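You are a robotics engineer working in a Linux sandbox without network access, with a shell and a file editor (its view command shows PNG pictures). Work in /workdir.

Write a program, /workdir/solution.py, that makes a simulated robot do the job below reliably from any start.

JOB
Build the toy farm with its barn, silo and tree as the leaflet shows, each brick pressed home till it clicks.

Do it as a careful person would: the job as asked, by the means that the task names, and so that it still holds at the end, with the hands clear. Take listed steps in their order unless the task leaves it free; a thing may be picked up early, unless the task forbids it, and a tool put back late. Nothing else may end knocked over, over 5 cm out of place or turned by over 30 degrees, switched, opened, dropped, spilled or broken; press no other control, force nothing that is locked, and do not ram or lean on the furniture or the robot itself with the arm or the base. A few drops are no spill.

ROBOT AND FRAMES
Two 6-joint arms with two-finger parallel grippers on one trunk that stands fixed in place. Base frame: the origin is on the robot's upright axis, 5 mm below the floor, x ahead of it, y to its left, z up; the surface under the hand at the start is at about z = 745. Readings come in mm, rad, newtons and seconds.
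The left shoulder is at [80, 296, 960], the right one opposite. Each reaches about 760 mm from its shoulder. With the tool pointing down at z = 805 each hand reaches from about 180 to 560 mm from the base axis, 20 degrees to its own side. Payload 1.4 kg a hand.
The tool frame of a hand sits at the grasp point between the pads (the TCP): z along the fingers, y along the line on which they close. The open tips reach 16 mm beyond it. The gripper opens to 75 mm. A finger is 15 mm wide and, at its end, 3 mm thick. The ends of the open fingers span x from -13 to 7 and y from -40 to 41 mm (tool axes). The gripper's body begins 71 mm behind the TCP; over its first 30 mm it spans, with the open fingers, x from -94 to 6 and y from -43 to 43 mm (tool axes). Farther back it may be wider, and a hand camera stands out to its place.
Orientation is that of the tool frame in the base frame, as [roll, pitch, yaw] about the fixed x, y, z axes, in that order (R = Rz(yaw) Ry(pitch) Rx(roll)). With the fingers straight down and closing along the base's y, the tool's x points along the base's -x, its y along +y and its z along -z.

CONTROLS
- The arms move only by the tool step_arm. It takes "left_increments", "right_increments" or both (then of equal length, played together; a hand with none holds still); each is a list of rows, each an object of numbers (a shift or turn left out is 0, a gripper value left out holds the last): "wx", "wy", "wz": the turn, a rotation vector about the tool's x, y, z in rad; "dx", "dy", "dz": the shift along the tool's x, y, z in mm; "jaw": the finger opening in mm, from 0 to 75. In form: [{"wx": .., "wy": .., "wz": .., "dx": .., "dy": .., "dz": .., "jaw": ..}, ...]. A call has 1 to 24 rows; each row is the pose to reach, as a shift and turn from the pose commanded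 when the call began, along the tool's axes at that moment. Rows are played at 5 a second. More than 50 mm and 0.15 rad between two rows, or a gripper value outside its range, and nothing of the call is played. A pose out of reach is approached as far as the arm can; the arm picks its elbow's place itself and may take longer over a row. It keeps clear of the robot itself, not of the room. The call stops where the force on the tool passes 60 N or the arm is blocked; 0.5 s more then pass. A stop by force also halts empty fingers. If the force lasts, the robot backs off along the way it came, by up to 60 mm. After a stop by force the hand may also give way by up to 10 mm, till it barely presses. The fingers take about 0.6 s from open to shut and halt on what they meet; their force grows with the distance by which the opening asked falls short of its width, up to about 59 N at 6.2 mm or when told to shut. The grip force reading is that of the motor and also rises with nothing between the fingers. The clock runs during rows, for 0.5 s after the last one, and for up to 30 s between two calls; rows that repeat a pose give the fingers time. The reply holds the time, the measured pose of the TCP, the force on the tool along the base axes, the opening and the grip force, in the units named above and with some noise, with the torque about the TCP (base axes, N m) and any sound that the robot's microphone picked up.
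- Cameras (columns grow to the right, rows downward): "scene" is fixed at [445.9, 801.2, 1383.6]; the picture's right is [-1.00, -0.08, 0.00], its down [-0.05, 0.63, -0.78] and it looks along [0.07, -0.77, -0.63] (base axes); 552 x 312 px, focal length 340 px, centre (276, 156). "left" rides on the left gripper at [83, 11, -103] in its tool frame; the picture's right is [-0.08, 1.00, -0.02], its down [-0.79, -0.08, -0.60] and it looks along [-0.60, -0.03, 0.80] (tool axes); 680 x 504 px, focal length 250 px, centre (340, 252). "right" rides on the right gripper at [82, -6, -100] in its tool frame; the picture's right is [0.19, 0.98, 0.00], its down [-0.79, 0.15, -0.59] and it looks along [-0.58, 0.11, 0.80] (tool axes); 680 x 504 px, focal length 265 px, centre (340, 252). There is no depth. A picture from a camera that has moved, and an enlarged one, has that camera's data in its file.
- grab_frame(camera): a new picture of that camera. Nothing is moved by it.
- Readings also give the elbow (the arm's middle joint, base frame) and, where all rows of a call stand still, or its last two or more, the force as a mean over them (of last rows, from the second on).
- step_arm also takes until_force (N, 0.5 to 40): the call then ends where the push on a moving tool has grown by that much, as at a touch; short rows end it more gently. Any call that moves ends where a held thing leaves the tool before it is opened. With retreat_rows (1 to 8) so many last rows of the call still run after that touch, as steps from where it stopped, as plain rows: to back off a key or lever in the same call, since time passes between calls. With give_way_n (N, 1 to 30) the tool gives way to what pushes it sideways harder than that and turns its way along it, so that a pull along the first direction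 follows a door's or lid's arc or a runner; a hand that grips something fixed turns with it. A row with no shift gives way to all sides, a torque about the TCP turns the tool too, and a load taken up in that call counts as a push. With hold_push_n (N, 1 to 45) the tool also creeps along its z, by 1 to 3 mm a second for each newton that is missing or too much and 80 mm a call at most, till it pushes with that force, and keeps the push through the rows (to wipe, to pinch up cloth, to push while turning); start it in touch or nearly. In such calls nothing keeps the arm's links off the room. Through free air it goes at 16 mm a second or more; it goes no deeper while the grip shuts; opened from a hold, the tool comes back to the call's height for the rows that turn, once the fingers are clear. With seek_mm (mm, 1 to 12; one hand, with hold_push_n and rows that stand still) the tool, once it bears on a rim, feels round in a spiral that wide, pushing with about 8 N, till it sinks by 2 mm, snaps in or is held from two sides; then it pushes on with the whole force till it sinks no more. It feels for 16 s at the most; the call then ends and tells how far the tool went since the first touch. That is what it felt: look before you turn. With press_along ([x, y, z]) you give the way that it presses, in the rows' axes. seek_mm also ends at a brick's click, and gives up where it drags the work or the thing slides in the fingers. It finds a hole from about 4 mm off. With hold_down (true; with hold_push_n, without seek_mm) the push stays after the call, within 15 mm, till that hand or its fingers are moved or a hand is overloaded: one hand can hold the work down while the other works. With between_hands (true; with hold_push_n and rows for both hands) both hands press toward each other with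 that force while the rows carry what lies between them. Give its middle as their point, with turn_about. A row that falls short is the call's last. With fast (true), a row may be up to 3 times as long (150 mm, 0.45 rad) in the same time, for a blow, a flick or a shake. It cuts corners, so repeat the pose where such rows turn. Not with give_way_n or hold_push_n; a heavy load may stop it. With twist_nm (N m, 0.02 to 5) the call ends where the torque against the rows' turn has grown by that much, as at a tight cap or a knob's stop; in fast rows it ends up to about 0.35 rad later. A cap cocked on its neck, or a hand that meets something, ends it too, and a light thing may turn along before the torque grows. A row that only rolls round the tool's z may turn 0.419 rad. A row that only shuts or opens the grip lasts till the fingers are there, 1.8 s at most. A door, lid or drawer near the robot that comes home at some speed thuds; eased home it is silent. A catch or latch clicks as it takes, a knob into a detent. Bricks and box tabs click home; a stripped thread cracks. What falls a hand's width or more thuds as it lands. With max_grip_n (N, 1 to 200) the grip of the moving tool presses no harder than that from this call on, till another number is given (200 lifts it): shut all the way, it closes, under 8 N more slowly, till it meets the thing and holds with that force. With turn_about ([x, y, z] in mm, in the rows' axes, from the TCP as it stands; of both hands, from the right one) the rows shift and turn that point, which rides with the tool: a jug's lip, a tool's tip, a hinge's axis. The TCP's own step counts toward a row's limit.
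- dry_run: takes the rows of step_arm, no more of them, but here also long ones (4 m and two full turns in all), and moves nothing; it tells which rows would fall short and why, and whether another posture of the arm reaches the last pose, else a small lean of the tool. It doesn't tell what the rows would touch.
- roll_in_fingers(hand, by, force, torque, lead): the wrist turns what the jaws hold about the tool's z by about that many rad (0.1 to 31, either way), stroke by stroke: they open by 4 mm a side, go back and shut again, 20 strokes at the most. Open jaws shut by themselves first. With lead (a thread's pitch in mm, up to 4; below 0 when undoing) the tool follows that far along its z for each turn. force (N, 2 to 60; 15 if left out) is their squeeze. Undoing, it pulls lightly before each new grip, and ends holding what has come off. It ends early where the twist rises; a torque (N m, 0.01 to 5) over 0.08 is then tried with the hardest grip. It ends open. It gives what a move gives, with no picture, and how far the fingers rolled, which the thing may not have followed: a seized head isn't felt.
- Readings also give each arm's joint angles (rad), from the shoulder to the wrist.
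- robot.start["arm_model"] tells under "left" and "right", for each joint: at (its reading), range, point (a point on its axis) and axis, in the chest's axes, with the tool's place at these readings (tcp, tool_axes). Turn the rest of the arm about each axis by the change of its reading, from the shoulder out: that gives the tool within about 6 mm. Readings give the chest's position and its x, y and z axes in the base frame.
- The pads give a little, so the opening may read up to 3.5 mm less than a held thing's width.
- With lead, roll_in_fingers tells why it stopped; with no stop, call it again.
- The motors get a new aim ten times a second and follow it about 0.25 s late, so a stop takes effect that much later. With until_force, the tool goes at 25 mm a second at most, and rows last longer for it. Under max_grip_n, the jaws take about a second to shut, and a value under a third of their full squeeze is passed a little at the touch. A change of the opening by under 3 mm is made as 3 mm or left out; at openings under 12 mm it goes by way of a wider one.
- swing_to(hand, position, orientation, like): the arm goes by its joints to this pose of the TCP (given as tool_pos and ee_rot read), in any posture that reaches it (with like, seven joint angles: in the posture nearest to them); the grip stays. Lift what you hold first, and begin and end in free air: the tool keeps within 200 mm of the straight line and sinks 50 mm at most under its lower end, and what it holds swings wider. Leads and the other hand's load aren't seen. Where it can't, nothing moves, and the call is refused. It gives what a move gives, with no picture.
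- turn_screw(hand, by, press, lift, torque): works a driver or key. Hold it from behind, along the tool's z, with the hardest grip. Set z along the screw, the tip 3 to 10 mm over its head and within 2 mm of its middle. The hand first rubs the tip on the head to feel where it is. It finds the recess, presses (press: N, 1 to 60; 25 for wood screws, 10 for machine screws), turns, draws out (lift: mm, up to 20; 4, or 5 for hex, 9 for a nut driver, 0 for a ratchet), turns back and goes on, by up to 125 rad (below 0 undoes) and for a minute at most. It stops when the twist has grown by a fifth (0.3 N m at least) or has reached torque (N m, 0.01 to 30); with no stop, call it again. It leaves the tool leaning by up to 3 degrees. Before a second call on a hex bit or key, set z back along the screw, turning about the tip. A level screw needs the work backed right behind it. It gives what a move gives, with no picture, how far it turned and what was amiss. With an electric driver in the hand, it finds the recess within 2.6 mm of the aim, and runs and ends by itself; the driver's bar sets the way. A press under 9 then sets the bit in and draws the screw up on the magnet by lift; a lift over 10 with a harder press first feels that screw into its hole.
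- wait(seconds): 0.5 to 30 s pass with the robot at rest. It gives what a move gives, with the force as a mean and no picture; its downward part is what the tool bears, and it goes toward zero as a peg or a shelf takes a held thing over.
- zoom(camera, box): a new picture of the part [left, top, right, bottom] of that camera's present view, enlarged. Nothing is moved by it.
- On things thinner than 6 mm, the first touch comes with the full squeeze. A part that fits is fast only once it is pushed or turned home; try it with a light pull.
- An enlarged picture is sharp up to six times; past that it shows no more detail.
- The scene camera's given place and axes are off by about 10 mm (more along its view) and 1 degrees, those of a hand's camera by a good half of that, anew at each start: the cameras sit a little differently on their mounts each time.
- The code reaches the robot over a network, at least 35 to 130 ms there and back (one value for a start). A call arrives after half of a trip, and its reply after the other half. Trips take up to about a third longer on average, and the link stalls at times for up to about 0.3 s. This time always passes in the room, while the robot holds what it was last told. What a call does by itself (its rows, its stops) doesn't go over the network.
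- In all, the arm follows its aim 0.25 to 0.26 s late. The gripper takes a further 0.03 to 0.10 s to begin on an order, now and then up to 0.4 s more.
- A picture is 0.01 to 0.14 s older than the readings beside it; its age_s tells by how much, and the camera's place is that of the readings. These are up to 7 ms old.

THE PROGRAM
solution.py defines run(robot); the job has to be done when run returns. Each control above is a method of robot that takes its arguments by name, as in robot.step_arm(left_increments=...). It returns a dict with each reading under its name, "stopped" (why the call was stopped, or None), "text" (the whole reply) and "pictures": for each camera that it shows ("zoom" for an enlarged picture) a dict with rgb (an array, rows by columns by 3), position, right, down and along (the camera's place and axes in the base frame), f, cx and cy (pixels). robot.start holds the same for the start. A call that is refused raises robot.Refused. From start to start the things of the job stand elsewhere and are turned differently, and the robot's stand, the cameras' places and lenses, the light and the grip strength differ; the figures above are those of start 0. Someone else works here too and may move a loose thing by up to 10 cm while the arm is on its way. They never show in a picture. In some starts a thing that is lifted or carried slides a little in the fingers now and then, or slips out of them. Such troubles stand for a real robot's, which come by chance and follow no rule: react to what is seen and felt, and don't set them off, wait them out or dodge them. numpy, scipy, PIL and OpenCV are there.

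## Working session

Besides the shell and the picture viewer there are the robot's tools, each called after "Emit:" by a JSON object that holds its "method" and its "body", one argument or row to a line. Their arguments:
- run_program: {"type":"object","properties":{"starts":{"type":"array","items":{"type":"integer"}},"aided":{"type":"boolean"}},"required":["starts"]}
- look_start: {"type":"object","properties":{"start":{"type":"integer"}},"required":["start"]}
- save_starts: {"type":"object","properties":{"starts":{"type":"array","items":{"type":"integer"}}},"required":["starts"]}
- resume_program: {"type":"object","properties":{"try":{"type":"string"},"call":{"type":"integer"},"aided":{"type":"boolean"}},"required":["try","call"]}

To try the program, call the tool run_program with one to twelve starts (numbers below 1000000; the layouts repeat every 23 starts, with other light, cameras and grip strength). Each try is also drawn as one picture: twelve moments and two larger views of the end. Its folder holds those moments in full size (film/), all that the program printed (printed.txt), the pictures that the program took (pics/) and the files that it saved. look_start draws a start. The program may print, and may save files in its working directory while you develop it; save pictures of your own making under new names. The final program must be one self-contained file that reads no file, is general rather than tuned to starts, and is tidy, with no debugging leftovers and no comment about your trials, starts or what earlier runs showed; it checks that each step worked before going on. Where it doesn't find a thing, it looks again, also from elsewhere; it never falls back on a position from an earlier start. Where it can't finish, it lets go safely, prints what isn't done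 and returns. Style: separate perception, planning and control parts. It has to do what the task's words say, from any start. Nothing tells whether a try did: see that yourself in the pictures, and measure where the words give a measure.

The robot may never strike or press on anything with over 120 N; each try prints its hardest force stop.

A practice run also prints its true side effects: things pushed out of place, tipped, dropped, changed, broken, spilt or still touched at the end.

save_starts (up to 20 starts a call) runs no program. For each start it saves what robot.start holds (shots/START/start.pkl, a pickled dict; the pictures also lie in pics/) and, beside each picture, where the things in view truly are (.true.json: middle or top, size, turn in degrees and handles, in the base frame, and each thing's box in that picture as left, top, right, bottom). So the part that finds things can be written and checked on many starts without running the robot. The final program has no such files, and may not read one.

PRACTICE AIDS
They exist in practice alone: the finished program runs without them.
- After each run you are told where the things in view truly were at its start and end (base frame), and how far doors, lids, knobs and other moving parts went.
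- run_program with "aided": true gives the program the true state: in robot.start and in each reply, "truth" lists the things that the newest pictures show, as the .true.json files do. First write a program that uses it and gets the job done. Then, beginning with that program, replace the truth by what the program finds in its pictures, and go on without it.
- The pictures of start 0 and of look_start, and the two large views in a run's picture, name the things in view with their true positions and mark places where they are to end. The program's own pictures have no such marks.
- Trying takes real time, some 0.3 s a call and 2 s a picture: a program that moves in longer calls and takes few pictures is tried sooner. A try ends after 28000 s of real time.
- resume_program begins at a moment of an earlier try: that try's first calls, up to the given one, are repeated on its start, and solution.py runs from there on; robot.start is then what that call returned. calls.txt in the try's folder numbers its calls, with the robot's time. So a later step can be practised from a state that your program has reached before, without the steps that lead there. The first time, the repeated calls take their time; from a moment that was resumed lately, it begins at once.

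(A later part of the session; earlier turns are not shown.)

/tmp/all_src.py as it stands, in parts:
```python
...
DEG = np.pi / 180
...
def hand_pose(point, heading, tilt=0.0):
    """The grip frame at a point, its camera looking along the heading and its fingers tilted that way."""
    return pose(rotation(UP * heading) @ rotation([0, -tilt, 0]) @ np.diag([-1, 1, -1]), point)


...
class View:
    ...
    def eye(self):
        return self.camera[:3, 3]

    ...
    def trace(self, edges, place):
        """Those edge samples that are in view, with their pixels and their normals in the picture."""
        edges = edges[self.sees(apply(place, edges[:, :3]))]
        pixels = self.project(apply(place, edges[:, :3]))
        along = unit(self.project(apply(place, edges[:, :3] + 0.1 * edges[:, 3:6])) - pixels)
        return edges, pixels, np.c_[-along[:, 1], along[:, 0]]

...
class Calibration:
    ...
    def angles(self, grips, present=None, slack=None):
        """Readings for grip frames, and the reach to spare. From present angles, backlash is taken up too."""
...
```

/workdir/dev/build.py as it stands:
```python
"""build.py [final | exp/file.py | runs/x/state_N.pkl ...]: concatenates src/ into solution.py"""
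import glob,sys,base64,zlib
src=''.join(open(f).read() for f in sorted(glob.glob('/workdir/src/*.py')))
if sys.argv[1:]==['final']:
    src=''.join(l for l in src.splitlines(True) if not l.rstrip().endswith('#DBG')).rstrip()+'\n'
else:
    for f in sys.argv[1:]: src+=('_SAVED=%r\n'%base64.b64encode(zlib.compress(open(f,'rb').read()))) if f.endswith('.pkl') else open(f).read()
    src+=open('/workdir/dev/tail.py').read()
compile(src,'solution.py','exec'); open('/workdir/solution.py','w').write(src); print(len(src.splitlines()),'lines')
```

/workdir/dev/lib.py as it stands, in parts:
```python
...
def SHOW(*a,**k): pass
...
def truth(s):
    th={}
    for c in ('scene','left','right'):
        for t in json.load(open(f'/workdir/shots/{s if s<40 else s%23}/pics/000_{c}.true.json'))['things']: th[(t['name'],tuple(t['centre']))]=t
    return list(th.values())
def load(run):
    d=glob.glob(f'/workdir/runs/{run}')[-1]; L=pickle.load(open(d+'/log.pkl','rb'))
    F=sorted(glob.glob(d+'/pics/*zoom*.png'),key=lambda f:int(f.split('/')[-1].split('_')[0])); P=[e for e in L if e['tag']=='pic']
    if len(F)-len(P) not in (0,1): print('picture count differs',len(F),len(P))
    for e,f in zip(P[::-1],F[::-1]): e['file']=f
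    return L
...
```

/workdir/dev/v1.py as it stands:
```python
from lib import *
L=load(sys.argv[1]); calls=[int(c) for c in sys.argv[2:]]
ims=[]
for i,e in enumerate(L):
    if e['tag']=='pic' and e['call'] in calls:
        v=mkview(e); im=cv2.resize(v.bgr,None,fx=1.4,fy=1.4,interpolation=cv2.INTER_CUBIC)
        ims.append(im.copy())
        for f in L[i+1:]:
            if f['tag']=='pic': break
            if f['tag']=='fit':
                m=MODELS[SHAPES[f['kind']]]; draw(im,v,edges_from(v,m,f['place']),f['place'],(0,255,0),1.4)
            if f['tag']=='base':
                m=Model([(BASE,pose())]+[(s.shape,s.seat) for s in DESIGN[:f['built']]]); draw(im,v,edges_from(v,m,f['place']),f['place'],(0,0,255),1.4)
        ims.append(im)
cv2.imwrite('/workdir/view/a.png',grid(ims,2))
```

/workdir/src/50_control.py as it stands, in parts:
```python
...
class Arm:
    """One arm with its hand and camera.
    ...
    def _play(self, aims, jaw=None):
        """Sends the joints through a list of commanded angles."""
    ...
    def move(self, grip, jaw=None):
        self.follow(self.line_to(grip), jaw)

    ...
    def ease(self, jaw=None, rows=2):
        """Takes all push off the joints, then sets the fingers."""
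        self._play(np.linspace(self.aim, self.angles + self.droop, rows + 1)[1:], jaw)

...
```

Emit:
{"method": "run_program", "body": {
  "starts": [4],
  "aided": true
}}

```text
start 4: the program ran to its end; ended at 72 s after 92 calls; force stops 0; side effects: none; picture: runs/016_start4/film.png
truly, at the start (base frame, mm): beige base plate middle [462.0, 62.0, 742.0], turned -109.0 degrees; red two-by-three brick middle [295.0, 104.0, 749.0], turned -31.0 degrees; red two-by-three brick middle [546.0, -286.0, 749.0], turned 50.0 degrees; yellow two-by-two brick middle [307.0, -139.0, 749.0], turned 84.0 degrees; red two-by-three brick middle [402.0, -397.0, 749.0], turned 46.0 degrees; red two-by-three brick middle [612.0, -141.0, 749.0], turned -105.0 degrees; white three-by-six building plate middle [473.0, 211.0, 742.0], turned -60.0 degrees; red two-by-three brick middle [316.0, 306.0, 749.0], turned -152.0 degrees; grey two-by-three sloped brick middle [467.0, 505.0, 749.0], turned -126.0 degrees; grey two-by-three sloped brick middle [360.0, -120.0, 749.0], turned 166.0 degrees; grey two-by-three sloped brick middle [562.0, 183.0, 749.0], turned -73.0 degrees; grey two-by-three sloped brick middle [363.0, 394.0, 749.0], turned -69.0 degrees; white two-by-three building tile middle [462.0, 332.0, 740.0], turned 53.0 degrees; blue round brick middle [323.0, 190.0, 749.0], turned -139.0 degrees; white round brick middle [301.0, 17.0, 749.0], turned 59.0 degrees; blue round brick middle [525.0, -161.0, 749.0], turned -8.0 degrees
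truly, at the end (base frame, mm): beige base plate middle [462.0, 62.0, 742.0], turned -109.0 degrees; red two-by-three brick middle [295.0, 104.0, 749.0], turned -31.0 degrees; red two-by-three brick middle [546.0, -286.0, 749.0], turned 50.0 degrees; yellow two-by-two brick middle [307.0, -139.0, 749.0], turned 84.0 degrees; red two-by-three brick middle [402.0, -397.0, 749.0], turned 46.0 degrees; red two-by-three brick middle [612.0, -141.0, 749.0], turned -105.0 degrees; white three-by-six building plate middle [473.0, 211.0, 742.0], turned -60.0 degrees; red two-by-three brick middle [316.0, 306.0, 749.0], turned -152.0 degrees; grey two-by-three sloped brick middle [467.0, 505.0, 749.0], turned -126.0 degrees; grey two-by-three sloped brick middle [360.0, -120.0, 749.0], turned 166.0 degrees; grey two-by-three sloped brick middle [562.0, 183.0, 749.0], turned -73.0 degrees; grey two-by-three sloped brick middle [363.0, 394.0, 749.0], turned -69.0 degrees; white two-by-three building tile middle [462.0, 332.0, 740.0], turned 53.0 degrees; blue round brick middle [323.0, 190.0, 749.0], turned -139.0 degrees; white round brick middle [301.0, 17.0, 749.0], turned 59.0 degrees; blue round brick middle [525.0, -161.0, 749.0], turned -8.0 degrees
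```

```bash
cd /workdir && cut -d']' -f2 runs/016_start4/trace.txt | tr -s ' ' | paste - - | cut -c1-140
```

```text
 3 3.97 [-2.3 -0.4 -0. 0.2 0.1 -0.1	 3 4.67 [-0.8 -0.4 0.1 0.3 0.2 0.2
 3 5.37 [-0.8 -0.9 0.3 0.3 0.2 0.2	 3 6.07 [-0.9 -0.2 0.1 0.3 0.3 0.1
 3 6.77 [-0.9 -0.4 0.1 0.3 0.3 0.1	 3 7.47 [-0.9 -0.4 0.1 0.3 0.3 0.1
 3 8.17 [-0.9 -0.4 0.1 0.3 0.3 0.1	 3 8.87 [-0.9 -0.4 0.1 0.3 0.3 0.1
 3 9.57 [-2.3 -0.2 -0.2 4.9 -1.4 -0. 	 3 10.27 [-2.4 -0.2 -0.3 4.8 -1.3 -0.1
 3 10.97 [-1.1 -0.3 0. 4.2 -1.1 0.1	 3 11.67 [-1.1 -0.2 -0.3 4.8 -1.1 0.1
 3 12.37 [-1.1 -0.2 -0.3 4.8 -1.1 0.1	 3 13.07 [-1.1 -0.2 -0.3 4.8 -1.1 0.1
 3 13.77 [-1.1 -0.2 -0.3 4.8 -1.1 0.1	 3 14.47 [-1.1 -0.2 -0.3 4.8 -1.1 0.1
 3 15.17 [-0.1 -0.1 1.7 4.7 -1.6 0. 	 3 15.87 [-0.5 -0.3 1.6 4.8 -1.4 -0.1
 3 16.57 [-1. -0.9 2. 6.8 -1.3 0.2	 3 17.27 [-1. -0.5 1.7 6.9 -1.3 0.2
 3 17.97 [-1. -0.5 1.7 6.9 -1.3 0.2	 3 18.67 [-1. -0.5 1.7 6.9 -1.3 0.2
 3 19.37 [-0.4 -0.5 1.7 6.9 -1.5 -0.1	 3 20.07 [-0.4 -0.5 1.7 6.9 -1.5 -0.1
 3 20.77 [-0.4 -0.5 1.7 6.9 -1.5 -0.1	 3 21.47 [ 0.1 0. 1.6 11.4 1.1 0.1
 4 -2.94 [ 1.3 -0. 0. 0. 0.3 1. 	 4 -3.64 [ 1.3 -0. 0. 0. 0.3 1. 
 4 -4.34 [ 1.3 -0. 0. 0. 0.3 1. 	 4 -5.04 [-0.7 0.1 -0. 0. -3.9 0.2
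 4 -5.74 [ 0.4 -0.7 0.1 0.7 -3.5 -0.1	 4 -6.44 [ 0.2 -0.7 0.2 0.7 -3.4 -0.1
 4 -7.14 [ 0.2 -0.7 0.2 0.7 -3.4 -0.1	 4 -7.84 [ 0.2 -0.7 0.2 0.7 -3.4 -0.1
 4 -8.54 [ 0.2 -0.7 0.2 0.7 -3.4 -0.1	 4 -9.24 [ 0.2 -0.7 0.2 0.7 -3.4 -0.1
 4 -9.94 [ 0.2 -0.7 0.2 0.7 -3.4 -0.1	 4 -10.64 [ 0.2 -0.7 0.2 0.7 -3.4 -0.1
 4 -11.34 [ 0.4 -0.8 0.2 0.5 -5.6 -0.1	 4 -12.04 [ 0.3 -0.7 0.1 0.4 -5.6 -0.1
 4 -12.74 [ 0.3 -0.7 0.1 0.4 -5.6 -0.1	 4 -13.44 [ 0.3 -0.7 0.1 0.4 -5.6 -0.1
 4 -14.14 [ 0.3 -0.7 0.1 0.4 -5.6 -0.1	 4 -14.84 [ 0.2 -0.7 0.1 0.5 -5.5 -0.1
 4 -15.54 [ 0.2 -0.7 0.1 0.5 -5.5 -0.1	 4 -16.24 [ 0.2 -0.7 0.1 0.5 -5.5 -0.1
 4 -16.94 [ 0.7 -0.7 0.1 0.4 -5.7 0.8	 4 -17.64 [ 0.7 -0.7 0.1 0.4 -5.7 0.8
 0 1.97 [ 0.4 -0.2 -0. 0.1 -0.2 0.1	 0 2.47 [-0.1 -0.2 -0. 0.1 -1.6 -0. 
 0 2.97 [-0.1 -0.2 -0. 0.1 -1.6 -0. 	 0 3.47 [-0.1 -0.2 -0. 0.1 -1.6 -0. 
 0 3.97 [-0.1 -0.2 -0. 0.1 -1.6 -0. 	 0 4.47 [ 2.5 0.5 0.1 -0.2 -0.5 2.2
 0 4.97 [ 2. 0.5 0.1 -0.2 -2. 2.1	 0 5.47 [ 2. 0.5 0.1 -0.2 -2. 2.1
 0 5.97 [ 2. 0.5 0.1 -0.2 -2. 2.1	 0 6.47 [ 2. 0.5 0.2 -0.1 -2. -0.1
 0 6.97 [ 5.5 0.3 -0.2 -0.2 -1.9 0.2	 0 7.47 [ 5.5 0.3 -0.2 -0.2 -1.9 0.2
 0 7.97 [ 5.5 0.3 -0.2 -0.2 -1.9 0.2	 0 8.47 [ 5.5 0.3 -0.2 -0.2 -1.9 0.2
 0 8.97 [ 5.5 0.3 -0.2 -0.2 -1.9 0.2	 0 9.47 [ 8.6 0.5 -0.1 -0.3 -0.4 0.4
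 0 9.97 [ 8.1 0.5 -0.1 -0.3 -1.8 0.3	 0 10.47 [ 8.1 0.5 -0.1 -0.3 -1.8 0.3
 0 10.97 [ 8.1 0.5 -0.1 -0.3 -1.8 0.3	 0 11.47 [ 8.8 0.3 -0.2 -0.3 -0.4 0.4
 0 11.97 [ 8.6 0.5 -0.1 -0.3 -0.4 0.4	 0 12.47 [ 8.6 0.5 -0.1 -0.3 -0.4 0.4
 5 5.23 [ 0.3 -0.2 -0. 0.1 1.7 7.1	 5 6.23 [ 0.6 -0.1 -0.1 0. 1.6 6. 
 5 7.23 [ 0.6 -0.1 -0.1 0. 1.6 6. 	 5 8.23 [ 0.6 -0.1 -0.1 0. 1.6 6. 
 5 9.23 [ 0.6 -0.1 -0.1 0. 1.6 6. 	 5 10.23 [ 0.6 -0.1 -0.1 0. 1.6 6. 
 5 11.23 [ 0.6 -0.3 -0.2 0.1 1.6 6. 	 5 12.23 [ 0.6 -0.1 -0.1 0. 1.6 6. 
 5 13.23 [ 0.6 -0.1 -0.1 0. 1.6 6. 	 5 14.23 [ 0.5 -0.2 -0. 0.1 1.3 11.1
 5 15.23 [ 0.5 -0.2 -0. 0.1 1.3 11.1	 5 16.23 [ 0.5 -0.2 -0. 0.1 1.3 11.1
 5 17.23 [ 0.5 -0.2 -0. 0.1 1.3 11.1	 5 18.23 [ 0.5 -0.2 -0. 0.1 1.3 11.1
 5 19.23 [ 0.5 -0.2 -0.1 0. 1.5 16.1	 5 20.23 [ 0.5 -0.2 -0.1 0. 1.5 16.1
 real 54.94 cpu 0.57	
```

```bash
cd /workdir && cat > exp/inc.py <<'EOF'
def run(robot):
    arm = Arm(robot, 'left')
    arm.move(hand_pose([420, 120, 830], -0.2, 8 * DEG))
    for back in (10, 24):
      for j, stepsize, n in ((3, 1.0, 16), (4, -1.0, 16)):
        arm.ease(); q0 = arm.angles.copy(); aim = arm.aim.copy()
        aim[j] += np.sign(stepsize) * (arm.friction[j] - 0.002)
        for k in range(n):
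            aim[j] += stepsize / 1000
            arm._play([aim - np.eye(6)[j] * np.sign(stepsize) * back / 1000] * 2 + [aim.copy()])
            SHOW(back, j, (aim - q0)[j] * 1000, (arm.angles - q0) * 1000)
EOF
python dev/build.py exp/inc.py
```

```text
1858 lines
```

Emit:
{"method": "run_program", "body": {
  "starts": [4],
  "aided": true
}}

```text
start 4: the program ran to its end; ended at 82 s after 70 calls; force stops 0; side effects: none; picture: runs/017_start4/film.png
truly, at the start (base frame, mm): beige base plate middle [462.0, 62.0, 742.0], turned -109.0 degrees; red two-by-three brick middle [295.0, 104.0, 749.0], turned -31.0 degrees; red two-by-three brick middle [546.0, -286.0, 749.0], turned 50.0 degrees; yellow two-by-two brick middle [307.0, -139.0, 749.0], turned 84.0 degrees; red two-by-three brick middle [402.0, -397.0, 749.0], turned 46.0 degrees; red two-by-three brick middle [612.0, -141.0, 749.0], turned -105.0 degrees; white three-by-six building plate middle [473.0, 211.0, 742.0], turned -60.0 degrees; red two-by-three brick middle [316.0, 306.0, 749.0], turned -152.0 degrees; grey two-by-three sloped brick middle [467.0, 505.0, 749.0], turned -126.0 degrees; grey two-by-three sloped brick middle [360.0, -120.0, 749.0], turned 166.0 degrees; grey two-by-three sloped brick middle [562.0, 183.0, 749.0], turned -73.0 degrees; grey two-by-three sloped brick middle [363.0, 394.0, 749.0], turned -69.0 degrees; white two-by-three building tile middle [462.0, 332.0, 740.0], turned 53.0 degrees; blue round brick middle [323.0, 190.0, 749.0], turned -139.0 degrees; white round brick middle [301.0, 17.0, 749.0], turned 59.0 degrees; blue round brick middle [525.0, -161.0, 749.0], turned -8.0 degrees
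truly, at the end (base frame, mm): beige base plate middle [462.0, 62.0, 742.0], turned -109.0 degrees; red two-by-three brick middle [295.0, 104.0, 749.0], turned -31.0 degrees; red two-by-three brick middle [546.0, -286.0, 749.0], turned 50.0 degrees; yellow two-by-two brick middle [307.0, -139.0, 749.0], turned 84.0 degrees; red two-by-three brick middle [402.0, -397.0, 749.0], turned 46.0 degrees; red two-by-three brick middle [612.0, -141.0, 749.0], turned -105.0 degrees; white three-by-six building plate middle [473.0, 211.0, 742.0], turned -60.0 degrees; red two-by-three brick middle [316.0, 306.0, 749.0], turned -152.0 degrees; grey two-by-three sloped brick middle [467.0, 505.0, 749.0], turned -126.0 degrees; grey two-by-three sloped brick middle [360.0, -120.0, 749.0], turned 166.0 degrees; grey two-by-three sloped brick middle [562.0, 183.0, 749.0], turned -73.0 degrees; grey two-by-three sloped brick middle [363.0, 394.0, 749.0], turned -69.0 degrees; white two-by-three building tile middle [462.0, 332.0, 740.0], turned 53.0 degrees; blue round brick middle [323.0, 190.0, 749.0], turned -139.0 degrees; white round brick middle [301.0, 17.0, 749.0], turned 59.0 degrees; blue round brick middle [525.0, -161.0, 749.0], turned -8.0 degrees
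```

```bash
cd /workdir && cut -d']' -f2 runs/017_start4/trace.txt | tr -s ' ' | paste - - | cut -c1-140
```

```text
 10 3 5.27 [-1.6 -1. -0.2 -2.1 -0. 0.1	 10 3 6.27 [-1.1 -0. -0.2 3.8 -1.5 0.1
 10 3 7.27 [-1.2 -0.2 -0.2 4.9 -1.3 0.1	 10 3 8.27 [-3. -0.1 3.2 1.2 -1.3 -0. 
 10 3 9.27 [-0.7 -0.8 3.2 1.2 0.2 0.2	 10 3 10.27 [-0.3 -1.1 3. 1.1 0.2 -0. 
 10 3 11.27 [-0.8 -0.9 3.1 1.1 0.2 0.2	 10 3 12.27 [-2.4 0.2 1.8 10.7 -1.9 -0. 
 10 3 13.27 [-1. -0.7 2.6 10. 0.4 0.2	 10 3 14.27 [-1.1 -1.1 3. 10. 0.4 0.2
 10 3 15.27 [-0.9 -0.1 1.4 10.5 0.4 -0.2	 10 3 16.27 [-0.5 -0.3 2.3 6.9 0.3 -0.1
 10 3 17.27 [-2.8 0.5 1.6 17.1 -1.6 -0.1	 10 3 18.27 [-1.8 0.2 2. 16. -0. 0.2
 10 3 19.27 [-1.7 0.4 1.7 17.4 -0.1 0.2	 10 3 20.27 [-2.1 0.4 2.2 16. 0.1 0.1
 10 4 -4.86 [-0.9 -0.1 -0.1 -0.2 -5.4 -0.3	 10 4 -5.86 [ 1. -0. 0.1 0. -1.7 0.1
 10 4 -6.86 [-1.4 -0.3 -0.1 0. -6.4 -0.3	 10 4 -7.86 [ 1.4 0.3 -0.8 1.1 -5.5 -0.1
 10 4 -8.86 [-1.2 -0.2 -0.3 -0.2 -8.9 -0.4	 10 4 -9.86 [ 1. 0.3 -0.8 1. -6.7 -0.1
 10 4 -10.86 [ 1.6 -0.2 -0.3 -0.1 -6.9 -0.1	 10 4 -11.86 [ -0.1 -0.2 -0.3 -0.2 -10.9 -0. 
 10 4 -12.86 [ 1.6 -0.5 0. 0.3 -8.9 -0.1	 10 4 -13.86 [ -0.3 -0.4 -0.1 0.1 -13.6 -0.1
 10 4 -14.86 [ 3.3 -0.4 -0.8 1.3 -12.3 -0.2	 10 4 -15.86 [ -0.4 -0.5 -0.3 -0.1 -15.8 -0.3
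 10 4 -16.86 [ 0.9 -0.2 -0.8 1.1 -13.6 -0.1	 10 4 -17.86 [ -1.7 -0.4 -0.4 -0.1 -17.4 -0.6
 10 4 -18.86 [ 2.9 -0.4 0.1 0.3 -17.1 -0.3	 10 4 -19.86 [ 1.2 -0.5 -0.7 1.6 -17.3 -0.2
 24 3 6.12 [-0.5 -0.1 0.2 -6.8 -0.2 -0.2	 24 3 7.12 [-0.3 -0.5 0.5 -8.1 -1.5 -0.2
 24 3 8.12 [ 0. -0.9 0.9 -8. -1.2 -0.1	 24 3 9.12 [-1.1 -1.2 0.4 -1.5 -1.4 -0.1
 24 3 10.12 [-0.1 -0.3 0.2 3.4 -1.3 -0. 	 24 3 11.12 [-0.8 0.6 -1.3 3.4 -1.4 -0.1
 24 3 12.12 [ 2.3 0.6 -0.9 1.7 -1.4 0.1	 24 3 13.12 [-0.1 -0.2 -1.5 7.5 -3.2 -1.6
 24 3 14.12 [-1.1 -0.2 -1.1 4. -3.4 -1.8	 24 3 15.12 [-0.8 -0.3 -4.3 7.9 -3.5 -1.8
 24 3 16.12 [-1.2 -0.4 -4.3 9. -3.4 -1.9	 24 3 17.12 [-0.3 -0.3 -4.2 9. -3.4 -1.7
 24 3 18.12 [-0.8 -0.3 -4.3 8.9 -3.6 -1.8	 24 3 19.12 [-0.9 -0.3 -4.6 12.6 -4.9 -2.2
 24 3 20.12 [-0.2 -0.3 -4.2 9. -3.4 -1.9	 24 3 21.12 [-1.2 -1. -4.2 14.7 -5.2 -2.2
 24 4 -6.73 [-2.4 -0.2 -2.2 -0.2 -3.9 -1.7	 24 4 -7.73 [-1.2 0.1 -2.4 -0.5 -4.7 -1.9
 24 4 -8.73 [-2.1 0.1 -1.9 -1.9 -5.1 -1.9	 24 4 -9.73 [-0.3 -0.1 -1.8 -1.7 -5.1 -1.7
 24 4 -10.73 [-1.3 0. -1.7 -1.8 -8.5 -2. 	 24 4 -11.73 [-0.9 -0.1 -1.7 -1.7 -8.6 -1.9
 24 4 -12.73 [ -2.5 0.5 -3.5 -0. -10.8 -3.8	 24 4 -13.73 [ -1.2 0.3 -3.6 -0. -10.5 -4. 
 24 4 -14.73 [ -2.5 0.2 -3.7 -0. -12. -3.8	 24 4 -15.73 [ -2.6 0.2 -3.6 0. -11.9 -1.8
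 24 4 -16.73 [ -2.1 0.2 -3.7 -0. -12.1 -3.7	 24 4 -17.73 [ -2.4 0.2 -3.6 -1.8 -15.7 -2.1
 24 4 -18.73 [ -2.6 0.3 -3.6 -1.9 -17.7 -1.8	 24 4 -19.73 [ -2.6 0.2 -3.7 -1.8 -18.8 -1.8
 24 4 -20.73 [ -2.5 0.5 -5.6 0.1 -20.8 -1.8	 24 4 -21.73 [ -3. 0.5 -5.6 0. -22.6 -1.9
 real 59.75 cpu 0.54	
```

```bash
cd /workdir && cat > dev/s1.py <<'EOF'
import sys,glob,re
for d in sorted(glob.glob('/workdir/runs/'+sys.argv[1])):
    print('==',d[14:]); last=None; n=0
    for l in open(d+'/trace.txt'):
        m=re.match(r'\[(\d+) (\d+)s\]\s+(.*)',l)
        if not m: continue
        t=m[3]
        if t.startswith('line up'): n+=1; last=eval(t[8:t.index(']')+1])[-3:]
        if t.startswith('touch'): v=eval(t[t.index('['):t.index(']')+1]); print(m[1],n,last,t[6:t.index('[')],v[:3],'' if v[2]<3.9 else 'MISS',end=' | ')
    print()
EOF
python dev/s1.py '015_*' | tr -d ,; grep -E "PICK|PUT|approach|missing" runs/015_start11/trace.txt | cut -c1-110 | tail -12;  grep -E "PICK|PUT|approach|sighting" runs/015_start19/trace.txt | cut -c1-110
```

```text
== 015_start11
130 15 [-0.1 -0.2 0.14] red brick  [0.05 -0.35 2.87]  | 163 28 [0.2 -0.21 0.04] yellow brick  [0.19 -0.05 1.7]  | 236 76 [-0.46 -0.11 -0.01] red brick  [0.4 0.05 2.73]  | 307 124 [-0.89 -0.07 -0.06] red brick  [-0.11 -0.03 3.08]  | 354 137 [0.27 -0.18 0.06] red brick  [-0.09 -0.09 3.12]  | 425 185 [-1.28 -0.26 0.09] white plate  [-0.11 0.03 3.55]  | 495 228 [-0.4 -0.02 -0.28] grey slope  [0.59 0.01 3.26]  | 
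== 015_start19
105 6 [0.01 -0.2 -0.04] red brick  [-0.02 -0.32 3.01]  | 153 29 [0.85 0.57 0.08] yellow brick  [1.19 0.05 2.45]  | 228 77 [-0.24 -0.46 -0.1] red brick  [0.28 -0.06 3.04]  | 267 89 [-0.06 0.18 -0.13] red brick  [-0.11 -0.13 3.24]  | 337 137 [-0.77 0.15 0.17] red brick  [-0.42 -0.16 3.48]  | 369 147 [-0.17 0.15 -0.02] white plate  [0.31 -0.02 3.46]  | 
== 015_start4
140 48 [0.89 0.05 0.16] red brick  [-0.01 -0.27 3.02]  | 167 52 [0.02 0.02 0.04] yellow brick  [-0.11 -0.14 2.67]  | 191 55 [0.27 0.19 -0.08] red brick  [-0.02 -0.07 3.14]  | 216 59 [0.22 -0.1 0.09] red brick  [0.0 -0.18 3.13]  | 262 84 [0.19 0.03 0.01] red brick  [-0.27 -0.16 3.22]  | 285 87 [0.22 -0.18 -0.1] white plate  [-0.03 -0.12 3.5]  | 363 135 [-0.56 -0.15 -0.22] grey slope  [0.03 0.1 3.67]  | 432 173 [0.27 0.02 -0.2] red brick  [-0.46 -0.15 3.45]  | 507 221 [0.59 0.0 0.08] grey slope  [-0.02 0.02 3.25]  | 557 250 [0.44 -0.15 -0.22] grey slope  [0.24 0.49 4.5] MISS | 613 298 [-0.61 -0.22 0.13] grey slope  [0.1 -0.17 3.25]  | 
== 015_start6
110 10 [0.05 -0.2 -0.06] red brick  [-0.05 0.2 2.58]  | 159 38 [0.1 0.89 0.02] yellow brick  [0.36 -0.13 -0.12]  | 193 51 [0.12 0.25 0.13] red brick  [0.4 -0.05 2.55]  | 233 60 [-0.16 0.24 -0.01] red brick  [0.1 -0.09 2.74]  | 
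[170 202s]   approach True [-1.3 -1.1 -0.6] 0.13
[242 263s] PICK red brick right [ 457.1 -307.7  741. ] tilt 16.0 width 47.5
[245 271s]   approach True [ 2.  -1.6  2.5] 0.1
[313 329s] PICK red brick right [590.5  -4.5 740.7] tilt 32.0 width 31.5
[315 333s]   approach True [ 0.6 -2.5 -0.3] 0.3
[322 339s] PUT red brick [434.1 -66.5 732.5]
[327 348s] PICK red brick left [433.7 -68.1 742.1] tilt 16.0 width 47.5
[330 359s]   approach True [ 1.5  0.7 -0.2] 0.49
[360 386s] PICK white plate left [355.2 546.2 736.2] tilt 8.0 width 47.5
[362 392s]   approach True [ 0.6 -0.7 -0.4] 0.25
[433 454s] PICK grey slope right [ 526.9 -106.7  742.1] tilt 16.0 width 47.5
[436 463s]   approach True [ 1.4 -3.3 -0.4] -0.24
[8 11s]   sighting 0.15 [-0.   0.   4.2  0.3 -1.   0. ]
[10 15s]   sighting 2.67 [ 3.4  4.4  1.3  0.2 -0.1  0. ]
[12 18s]   sighting 0.99 [-0.5 -0.5 -2.  -0.1  0.  -0.2]
[14 22s]   sighting 1.63 [-0.9  0.3  0.3 -0.2  0.3  0.1]
[16 26s]   sighting 0.84 [-0.2  0.4  0.2  0.1  0.1  0. ]
[34 51s]   sighting 2.7 [ 8.3  0.6  0.7  1.3  1.6 -0.5]
[36 55s]   sighting 64.94 [-15.   -0.   -2.6   0.1  -0.1  -0.2]
[36 55s]   sighting 3.12 [ 0.  -0.  -2.5  0.1 -0.1  0. ]
[38 59s]   sighting 1.69 [ 1.   0.6  0.8  0.1 -0.3  0.2]
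[40 63s]   sighting 4.93 [ 1.6 -2.6  0.  -0.  -0.1 -0.3]
[42 67s]   sighting 1.38 [-0.1  0.7  0.8  0.   0.  -0. ]
[87 116s] PICK red brick left [361.2 363.3 752.3] tilt 8.0 width 31.5
[89 122s]   approach True [ 1.4 -1.2  0.6] -0.03
[96 130s]   sighting 142.19 [14.7  0.8 -0.1  0.2 -0.   0.2]
[96 130s]   sighting 1.23 [ 0.   0.  -0.1  0.2 -0.   0. ]
[111 144s] PICK yellow brick right [ 448.3 -151.2  752.3] tilt 16.0 width 31.5
[114 154s]   approach True [17.4 -2.   0.6] 0.24
[114 154s] PICK yellow brick right [ 465.7 -153.2  752.9] tilt 16.0 width 31.5
[116 156s]   approach True [-0.   0.6 -0.3] -0.02
[123 164s]   sighting 0.62 [-0.   0.   0.3  0.1 -0.1 -0. ]
[159 194s] PICK red brick left [565.  231.2 749.9] tilt 16.0 width 47.5
[162 204s]   approach True [ 2.8 -2.5  2.2] 0.07
[170 214s]   sighting 0.33 [ 0.  -0.   0.3 -0.   0.1  0. ]
[235 269s] PICK red brick right [520.5 -96.2 751.5] tilt 16.0 width 47.5
[239 281s]   approach False [0. 0. 0.] 0.0
[239 281s] PICK red brick right [ 357.3 -253.2  751.5] tilt 8.0 width 31.5
[241 285s]   approach True [18.9 -1.7  1.7] 0.54
[241 285s] PICK red brick right [ 301.3 -256.1  754.8] tilt 8.0 width 47.5
[243 287s]   approach True [ 0.  -0.5 -0.7] -0.21
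[250 296s]   sighting 0.46 [-0.  -0.   0.1 -0.1 -0.1 -0. ]
[273 315s] PICK red brick right [ 376.2 -254.9  753.2] tilt 24.0 width 47.5
[275 319s]   approach True [-0.8 -1.1 -0. ] -0.25
[282 328s]   sighting 1.13 [-0.  -0.   0.5 -0.1 -0.1 -0. ]
[344 379s] PICK white plate left [453.1 463.3 747.3] tilt 8.0 width 47.5
[348 390s]   approach True [ 0.5 -1.5  0.4] 0.38
[356 404s]   sighting 0.61 [-0.   0.  -0.4  0.1 -0.   0. ]
[378 423s] PICK grey slope right [299.8  -6.4 753.2] tilt 16.0 width 47.5
[382 435s]   approach True [15.3 -0.9  0.4] 0.14
```

```bash
cd /workdir/dev && sed -i 's/fx=1.4,fy=1.4/fx=S,fy=S/; s/,1.4)/,S)/g; s/^ims=\[\]/ims=[]; S=float(os.environ.get("S",1)); BOTH=int(os.environ.get("B",0))/; s/ims.append(im.copy())/ims+=[im.copy()]*BOTH/' v1.py && python v1.py 015_start19 34 36; grep -E "^\[3[46] " ../runs/015_start19/trace.txt
```

```text
[34 51s]   sighting 2.7 [ 8.3  0.6  0.7  1.3  1.6 -0.5]
[36 55s]   base refit weak (np.float32(0.40288603), np.float32(0.861795), 1.0)
[36 55s]   sighting 64.94 [-15.   -0.   -2.6   0.1  -0.1  -0.2]
[36 55s]   sighting 3.12 [ 0.  -0.  -2.5  0.1 -0.1  0. ]
```

View /workdir/view/a.png

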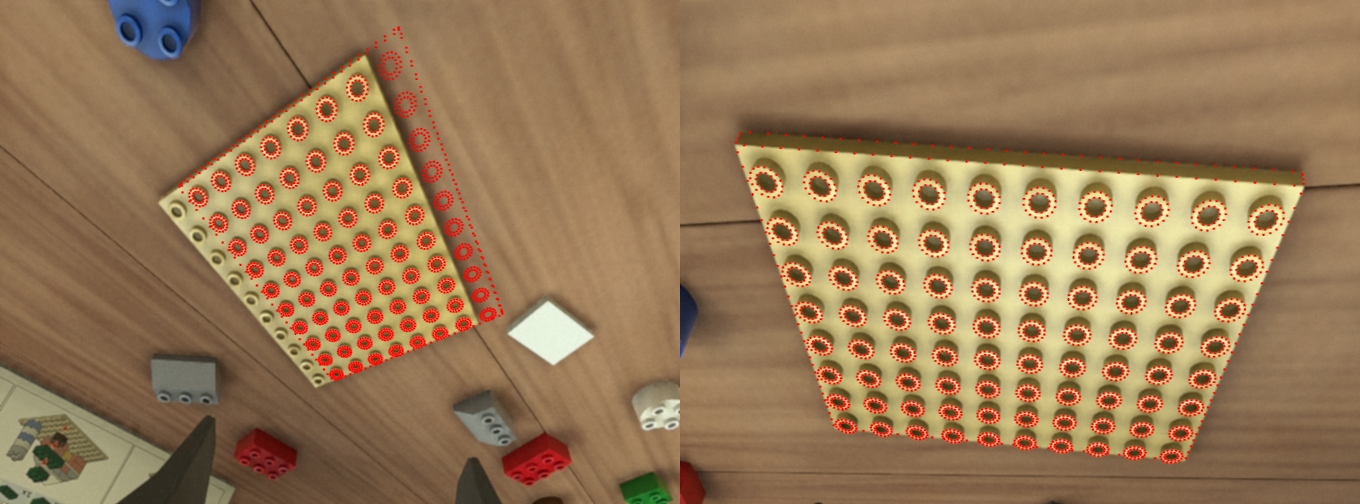

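View /workdir/runs/015_start4/film.png

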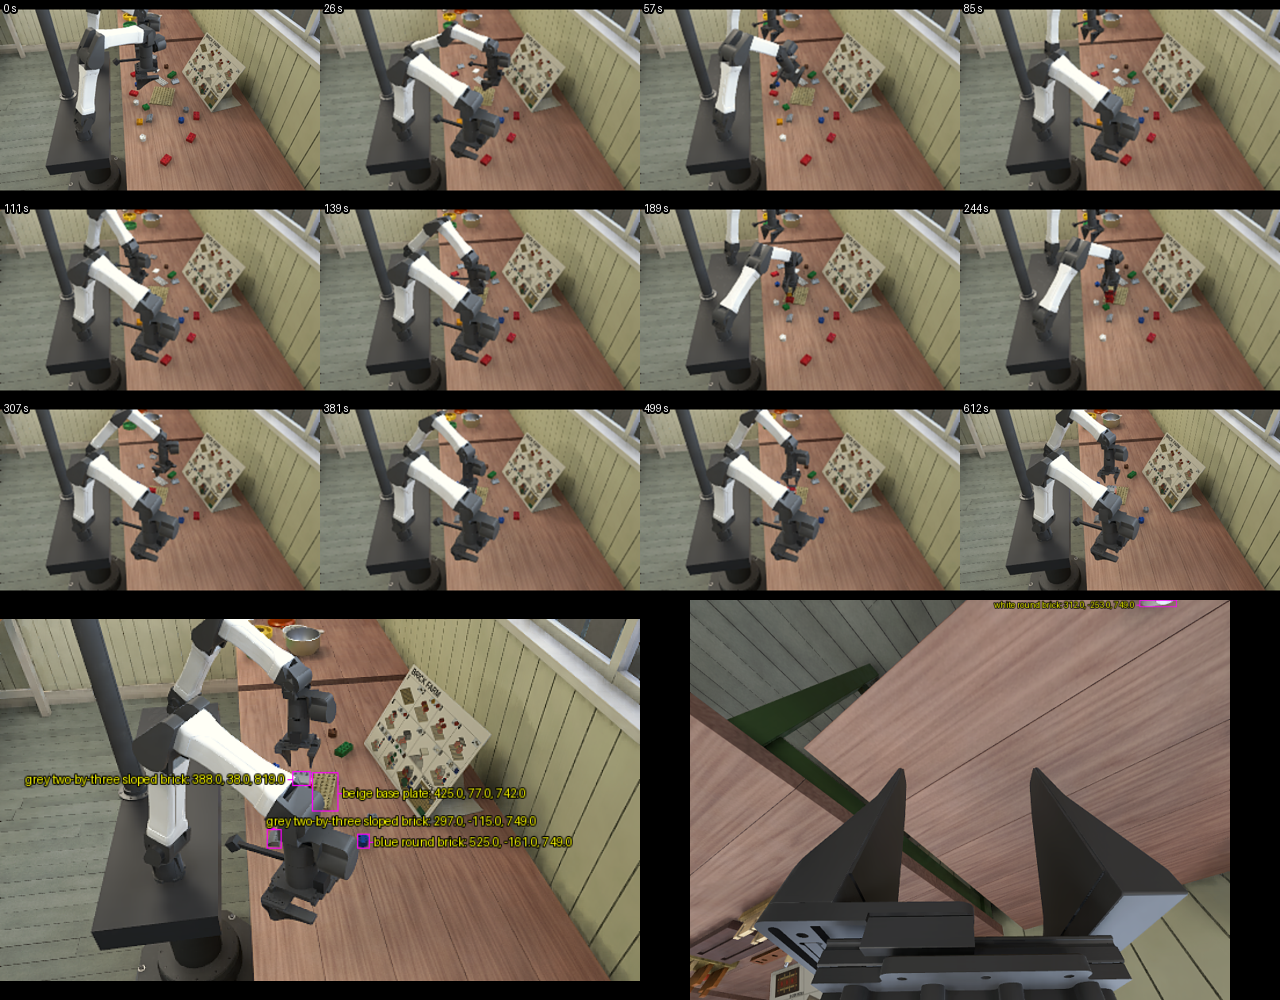

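```bash
cd /workdir/dev && python - <<'EOF'
from lib import *
P=[];names={}
for s in range(40):
    T=truth(s)
    for t in T:
        names[t['name']]=names.get(t['name'],0)+1
        if 'brick' in t['name'] or 'building' in t['name']: P.append(t['centre'][:2])
    if s<23: print(s,[(t['name'][:7],t['centre'],t['yaw']) + ((t['size'],t['tilt']) if 'base' not in t['name'] else ()) for t in T if 'brick' not in t['name'] and 'building' not in t['name']])
P=np.array(P); print(P[ConvexHull(P).vertices].tolist()); print(names)
EOF
```

```text
0 [('beige b', [435.0, -43.0, 750.0], -92.0)]
1 [('beige b', [494.0, -114.0, 749.0], -65.0)]
2 [('beige b', [400.0, -65.0, 736.0], -93.0)]
3 [('beige b', [585.0, -13.0, 747.0], -3.0)]
4 [('beige b', [462.0, 62.0, 742.0], -109.0)]
5 [('beige b', [475.0, -15.0, 755.0], -157.0)]
6 [('beige b', [427.0, 116.0, 750.0], -79.0)]
7 [('beige b', [488.0, 81.0, 751.0], -80.0)]
8 [('beige b', [422.0, 71.0, 744.0], -61.0)]
9 [('beige b', [520.0, 88.0, 751.0], -160.0)]
10 [('beige b', [470.0, 88.0, 748.0], -173.0)]
11 [('beige b', [444.0, 62.0, 740.0], 20.0)]
12 [('beige b', [391.0, -2.0, 741.0], 18.0)]
13 [('beige b', [517.0, 16.0, 748.0], -5.0)]
14 [('beige b', [405.0, -33.0, 744.0], -159.0)]
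15 [('beige b', [533.0, 53.0, 753.0], 174.0)]
16 [('beige b', [506.0, -135.0, 747.0], -102.0)]
17 [('beige b', [542.0, 104.0, 748.0], -72.0)]
18 [('beige b', [412.0, 127.0, 738.0], 17.0)]
19 [('beige b', [418.0, 108.0, 749.0], -94.0)]
20 [('beige b', [454.0, 151.0, 749.0], 9.0)]
21 [('beige b', [409.0, -100.0, 745.0], 124.0)]
22 [('beige b', [545.0, 112.0, 752.0], -11.0)]
[[671.0, -491.0], [768.0, 222.0], [760.0, 457.0], [565.0, 554.0], [405.0, 602.0], [320.0, 599.0], [276.0, 574.0], [216.0, 471.0], [276.0, -486.0], [284.0, -529.0], [532.0, -529.0]]
{'beige base plate': 40, 'red two-by-three brick': 200, 'yellow two-by-two brick': 40, 'white three-by-six building plate': 40, 'grey two-by-three sloped brick': 160, 'white two-by-three building tile': 40, 'blue round brick': 80, 'white round brick': 40}
```

```bash
cd /workdir && python dev/m.py view/a.png 4 0.85 $(for s in 0 1 2 3 5 7 8 9 10 14 15 16 17 18 20 22; do echo shots/$s/pics/000_scene.png; done); cat dev/m.py; cat dev/t9.py; python - <<'EOF'
import json
for s in (0,1,2,3,5,17,20):
    d=json.load(open(f'/workdir/shots/{s}/pics/000_scene.json')); print(d)
EOF
```

```text
import sys,cv2,numpy as np
# m.py out cols scale files...
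out,cols,sc=sys.argv[1],int(sys.argv[2]),float(sys.argv[3])
ims=[]
for f in sys.argv[4:]:
    im=cv2.imread(f); im=cv2.resize(im,(int(680*sc),int(504*sc)),interpolation=cv2.INTER_AREA); cv2.putText(im,f.split('/')[-1][:-4],(3,14),0,.45,(0,255,255),1); ims.append(im)
while len(ims)%cols: ims.append(ims[0]*0)
cv2.imwrite(out,np.vstack([np.hstack(ims[i:i+cols]) for i in range(0,len(ims),cols)]))
exec(open('dev/lib.py').read())
np.set_printoptions(precision=0)
def SHOW(*a): pass
def kind_of(n): return 'red brick' if 'red' in n else 'yellow brick' if 'yellow' in n else 'grey slope' if 'slope' in n else 'white tile' if 'tile' in n else 'white plate' if 'six' in n else n.split()[0]+' round'
class A:
    def __init__(s,st,side):
        s.side=side; s.linkage=Linkage(st,side); s.calibration=Calibration(s.linkage); s.angles=np.array(st[side+'_joint angles'])[JOINTS]; s.mount=inverse(s.linkage.forward(s.angles))@camT(st['pictures'][side])
    grip=property(lambda s:s.calibration.grip(s.angles))
def world(s):
    st=pickle.load(open(f'shots/{s}/start.pkl','rb')); arms=[A(st,x) for x in('left','right')]; sc=Scene([a.calibration for a in arms])
    for t in truth(s):
        z=t['foot_top_z'][0]
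        if 'base' in t['name']: sc.base=flat_pose(*t['centre'][:2],z,t['yaw']*DEG); sc.surveyor.plate[2]=z
        else: k=kind_of(t['name']); sc.pieces.append(Piece(k,flat_pose(*t['centre'][:2],z,(t['yaw']+90*(k in('red brick','white tile')))*DEG),[0]))
    sc.mark_ground(); return sc,arms
if __name__=='__main__':
  for s in map(int,sys.argv[1:]):
    sc,arms=world(s); t0=time.time(); sh=plan_base_shift(sc,arms); way=pieces_in_way(sc,sh); print(s,'shift',sh,len(way),round(time.time()-t0,1),end=' | ')
    for p in way:
        r=plan_ferry(sc,arms,p,{},swept_by_base(sc,sh))
        if r: p.place=r[2]
        else: print('STUCK',end=' ')
    sc.base=shifted(sc.base,sh)
    for step in DESIGN:
        ps=[p for p in sc.pieces if p.kind==step.kind]; out=''
        for i in range(4):
            if not ps: out='-' if seatings(sc,arms,step) else 'NOSEAT'; break
            r=plan_fetch(sc,arms,step,ps)
            if r: out+=r[1].side[0].upper()+str(round(r[2].tilt/DEG)); sc.pieces.remove(r[0]); break
            for p in sorted(ps,key=lambda p:norm(p.middle-sc.base[:3,3])):
                r=plan_ferry(sc,arms,p,{k:v[0] for k,v in seatings(sc,arms,step).items()},swept_by_base(sc,0))
                if r: p.place=r[2]; out+=r[0].side[0]+str(round(r[1].tilt/DEG)); break
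            else: out+=f'DRAG{min(norm((p.middle-a.linkage.foot)[:2]) for a in arms):.0f}'; sc.pieces.remove(p); break
        print(out,end=' ',flush=True); sc.add_built(step)
    print('|',round(time.time()-t0))
{'position': [445.9, 801.2, 1383.6], 'right': [-0.9965, -0.0841, 0.0], 'down': [-0.0531, 0.6288, -0.7758], 'along': [0.0653, -0.773, -0.631], 'f': 339.7, 'cx': 276.0, 'cy': 156.0, 'age_s': 0.031}
{'position': [-127.7, -689.3, 1409.7], 'right': [0.6103, -0.7922, 0.0], 'down': [-0.5235, -0.4033, -0.7505], 'along': [0.5946, 0.458, -0.6608], 'f': 409.7, 'cx': 276.0, 'cy': 156.0, 'age_s': 0.034}
{'position': [-335.7, -1011.8, 2044.2], 'right': [0.7695, -0.6387, 0.0], 'down': [-0.4369, -0.5264, -0.7294], 'along': [0.4659, 0.5613, -0.684], 'f': 428.6, 'cx': 276.0, 'cy': 156.0, 'age_s': 0.018}
{'position': [-176.6, -1194.1, 1759.6], 'right': [0.887, -0.4618, 0.0], 'down': [-0.2595, -0.4983, -0.8272], 'along': [0.382, 0.7337, -0.5618], 'f': 428.6, 'cx': 276.0, 'cy': 156.0, 'age_s': 0.039}
{'position': [61.6, 404.9, 1713.1], 'right': [-0.7425, -0.6698, 0.0], 'down': [-0.5447, 0.6038, -0.582], 'along': [0.3898, -0.4322, -0.8132], 'f': 428.6, 'cx': 276.0, 'cy': 156.0, 'age_s': 0.04}
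{'position': [-55.7, -900.1, 2235.8], 'right': [0.8572, -0.515, 0.0], 'down': [-0.4141, -0.6891, -0.5947], 'along': [0.3063, 0.5097, -0.804], 'f': 428.6, 'cx': 276.0, 'cy': 156.0, 'age_s': 0.07}
{'position': [70.5, -328.1, 1723.4], 'right': [0.6944, -0.7196, 0.0], 'down': [-0.5973, -0.5764, -0.5577], 'along': [0.4013, 0.3873, -0.83], 'f': 376.4, 'cx': 276.0, 'cy': 156.0, 'age_s': 0.035}
```

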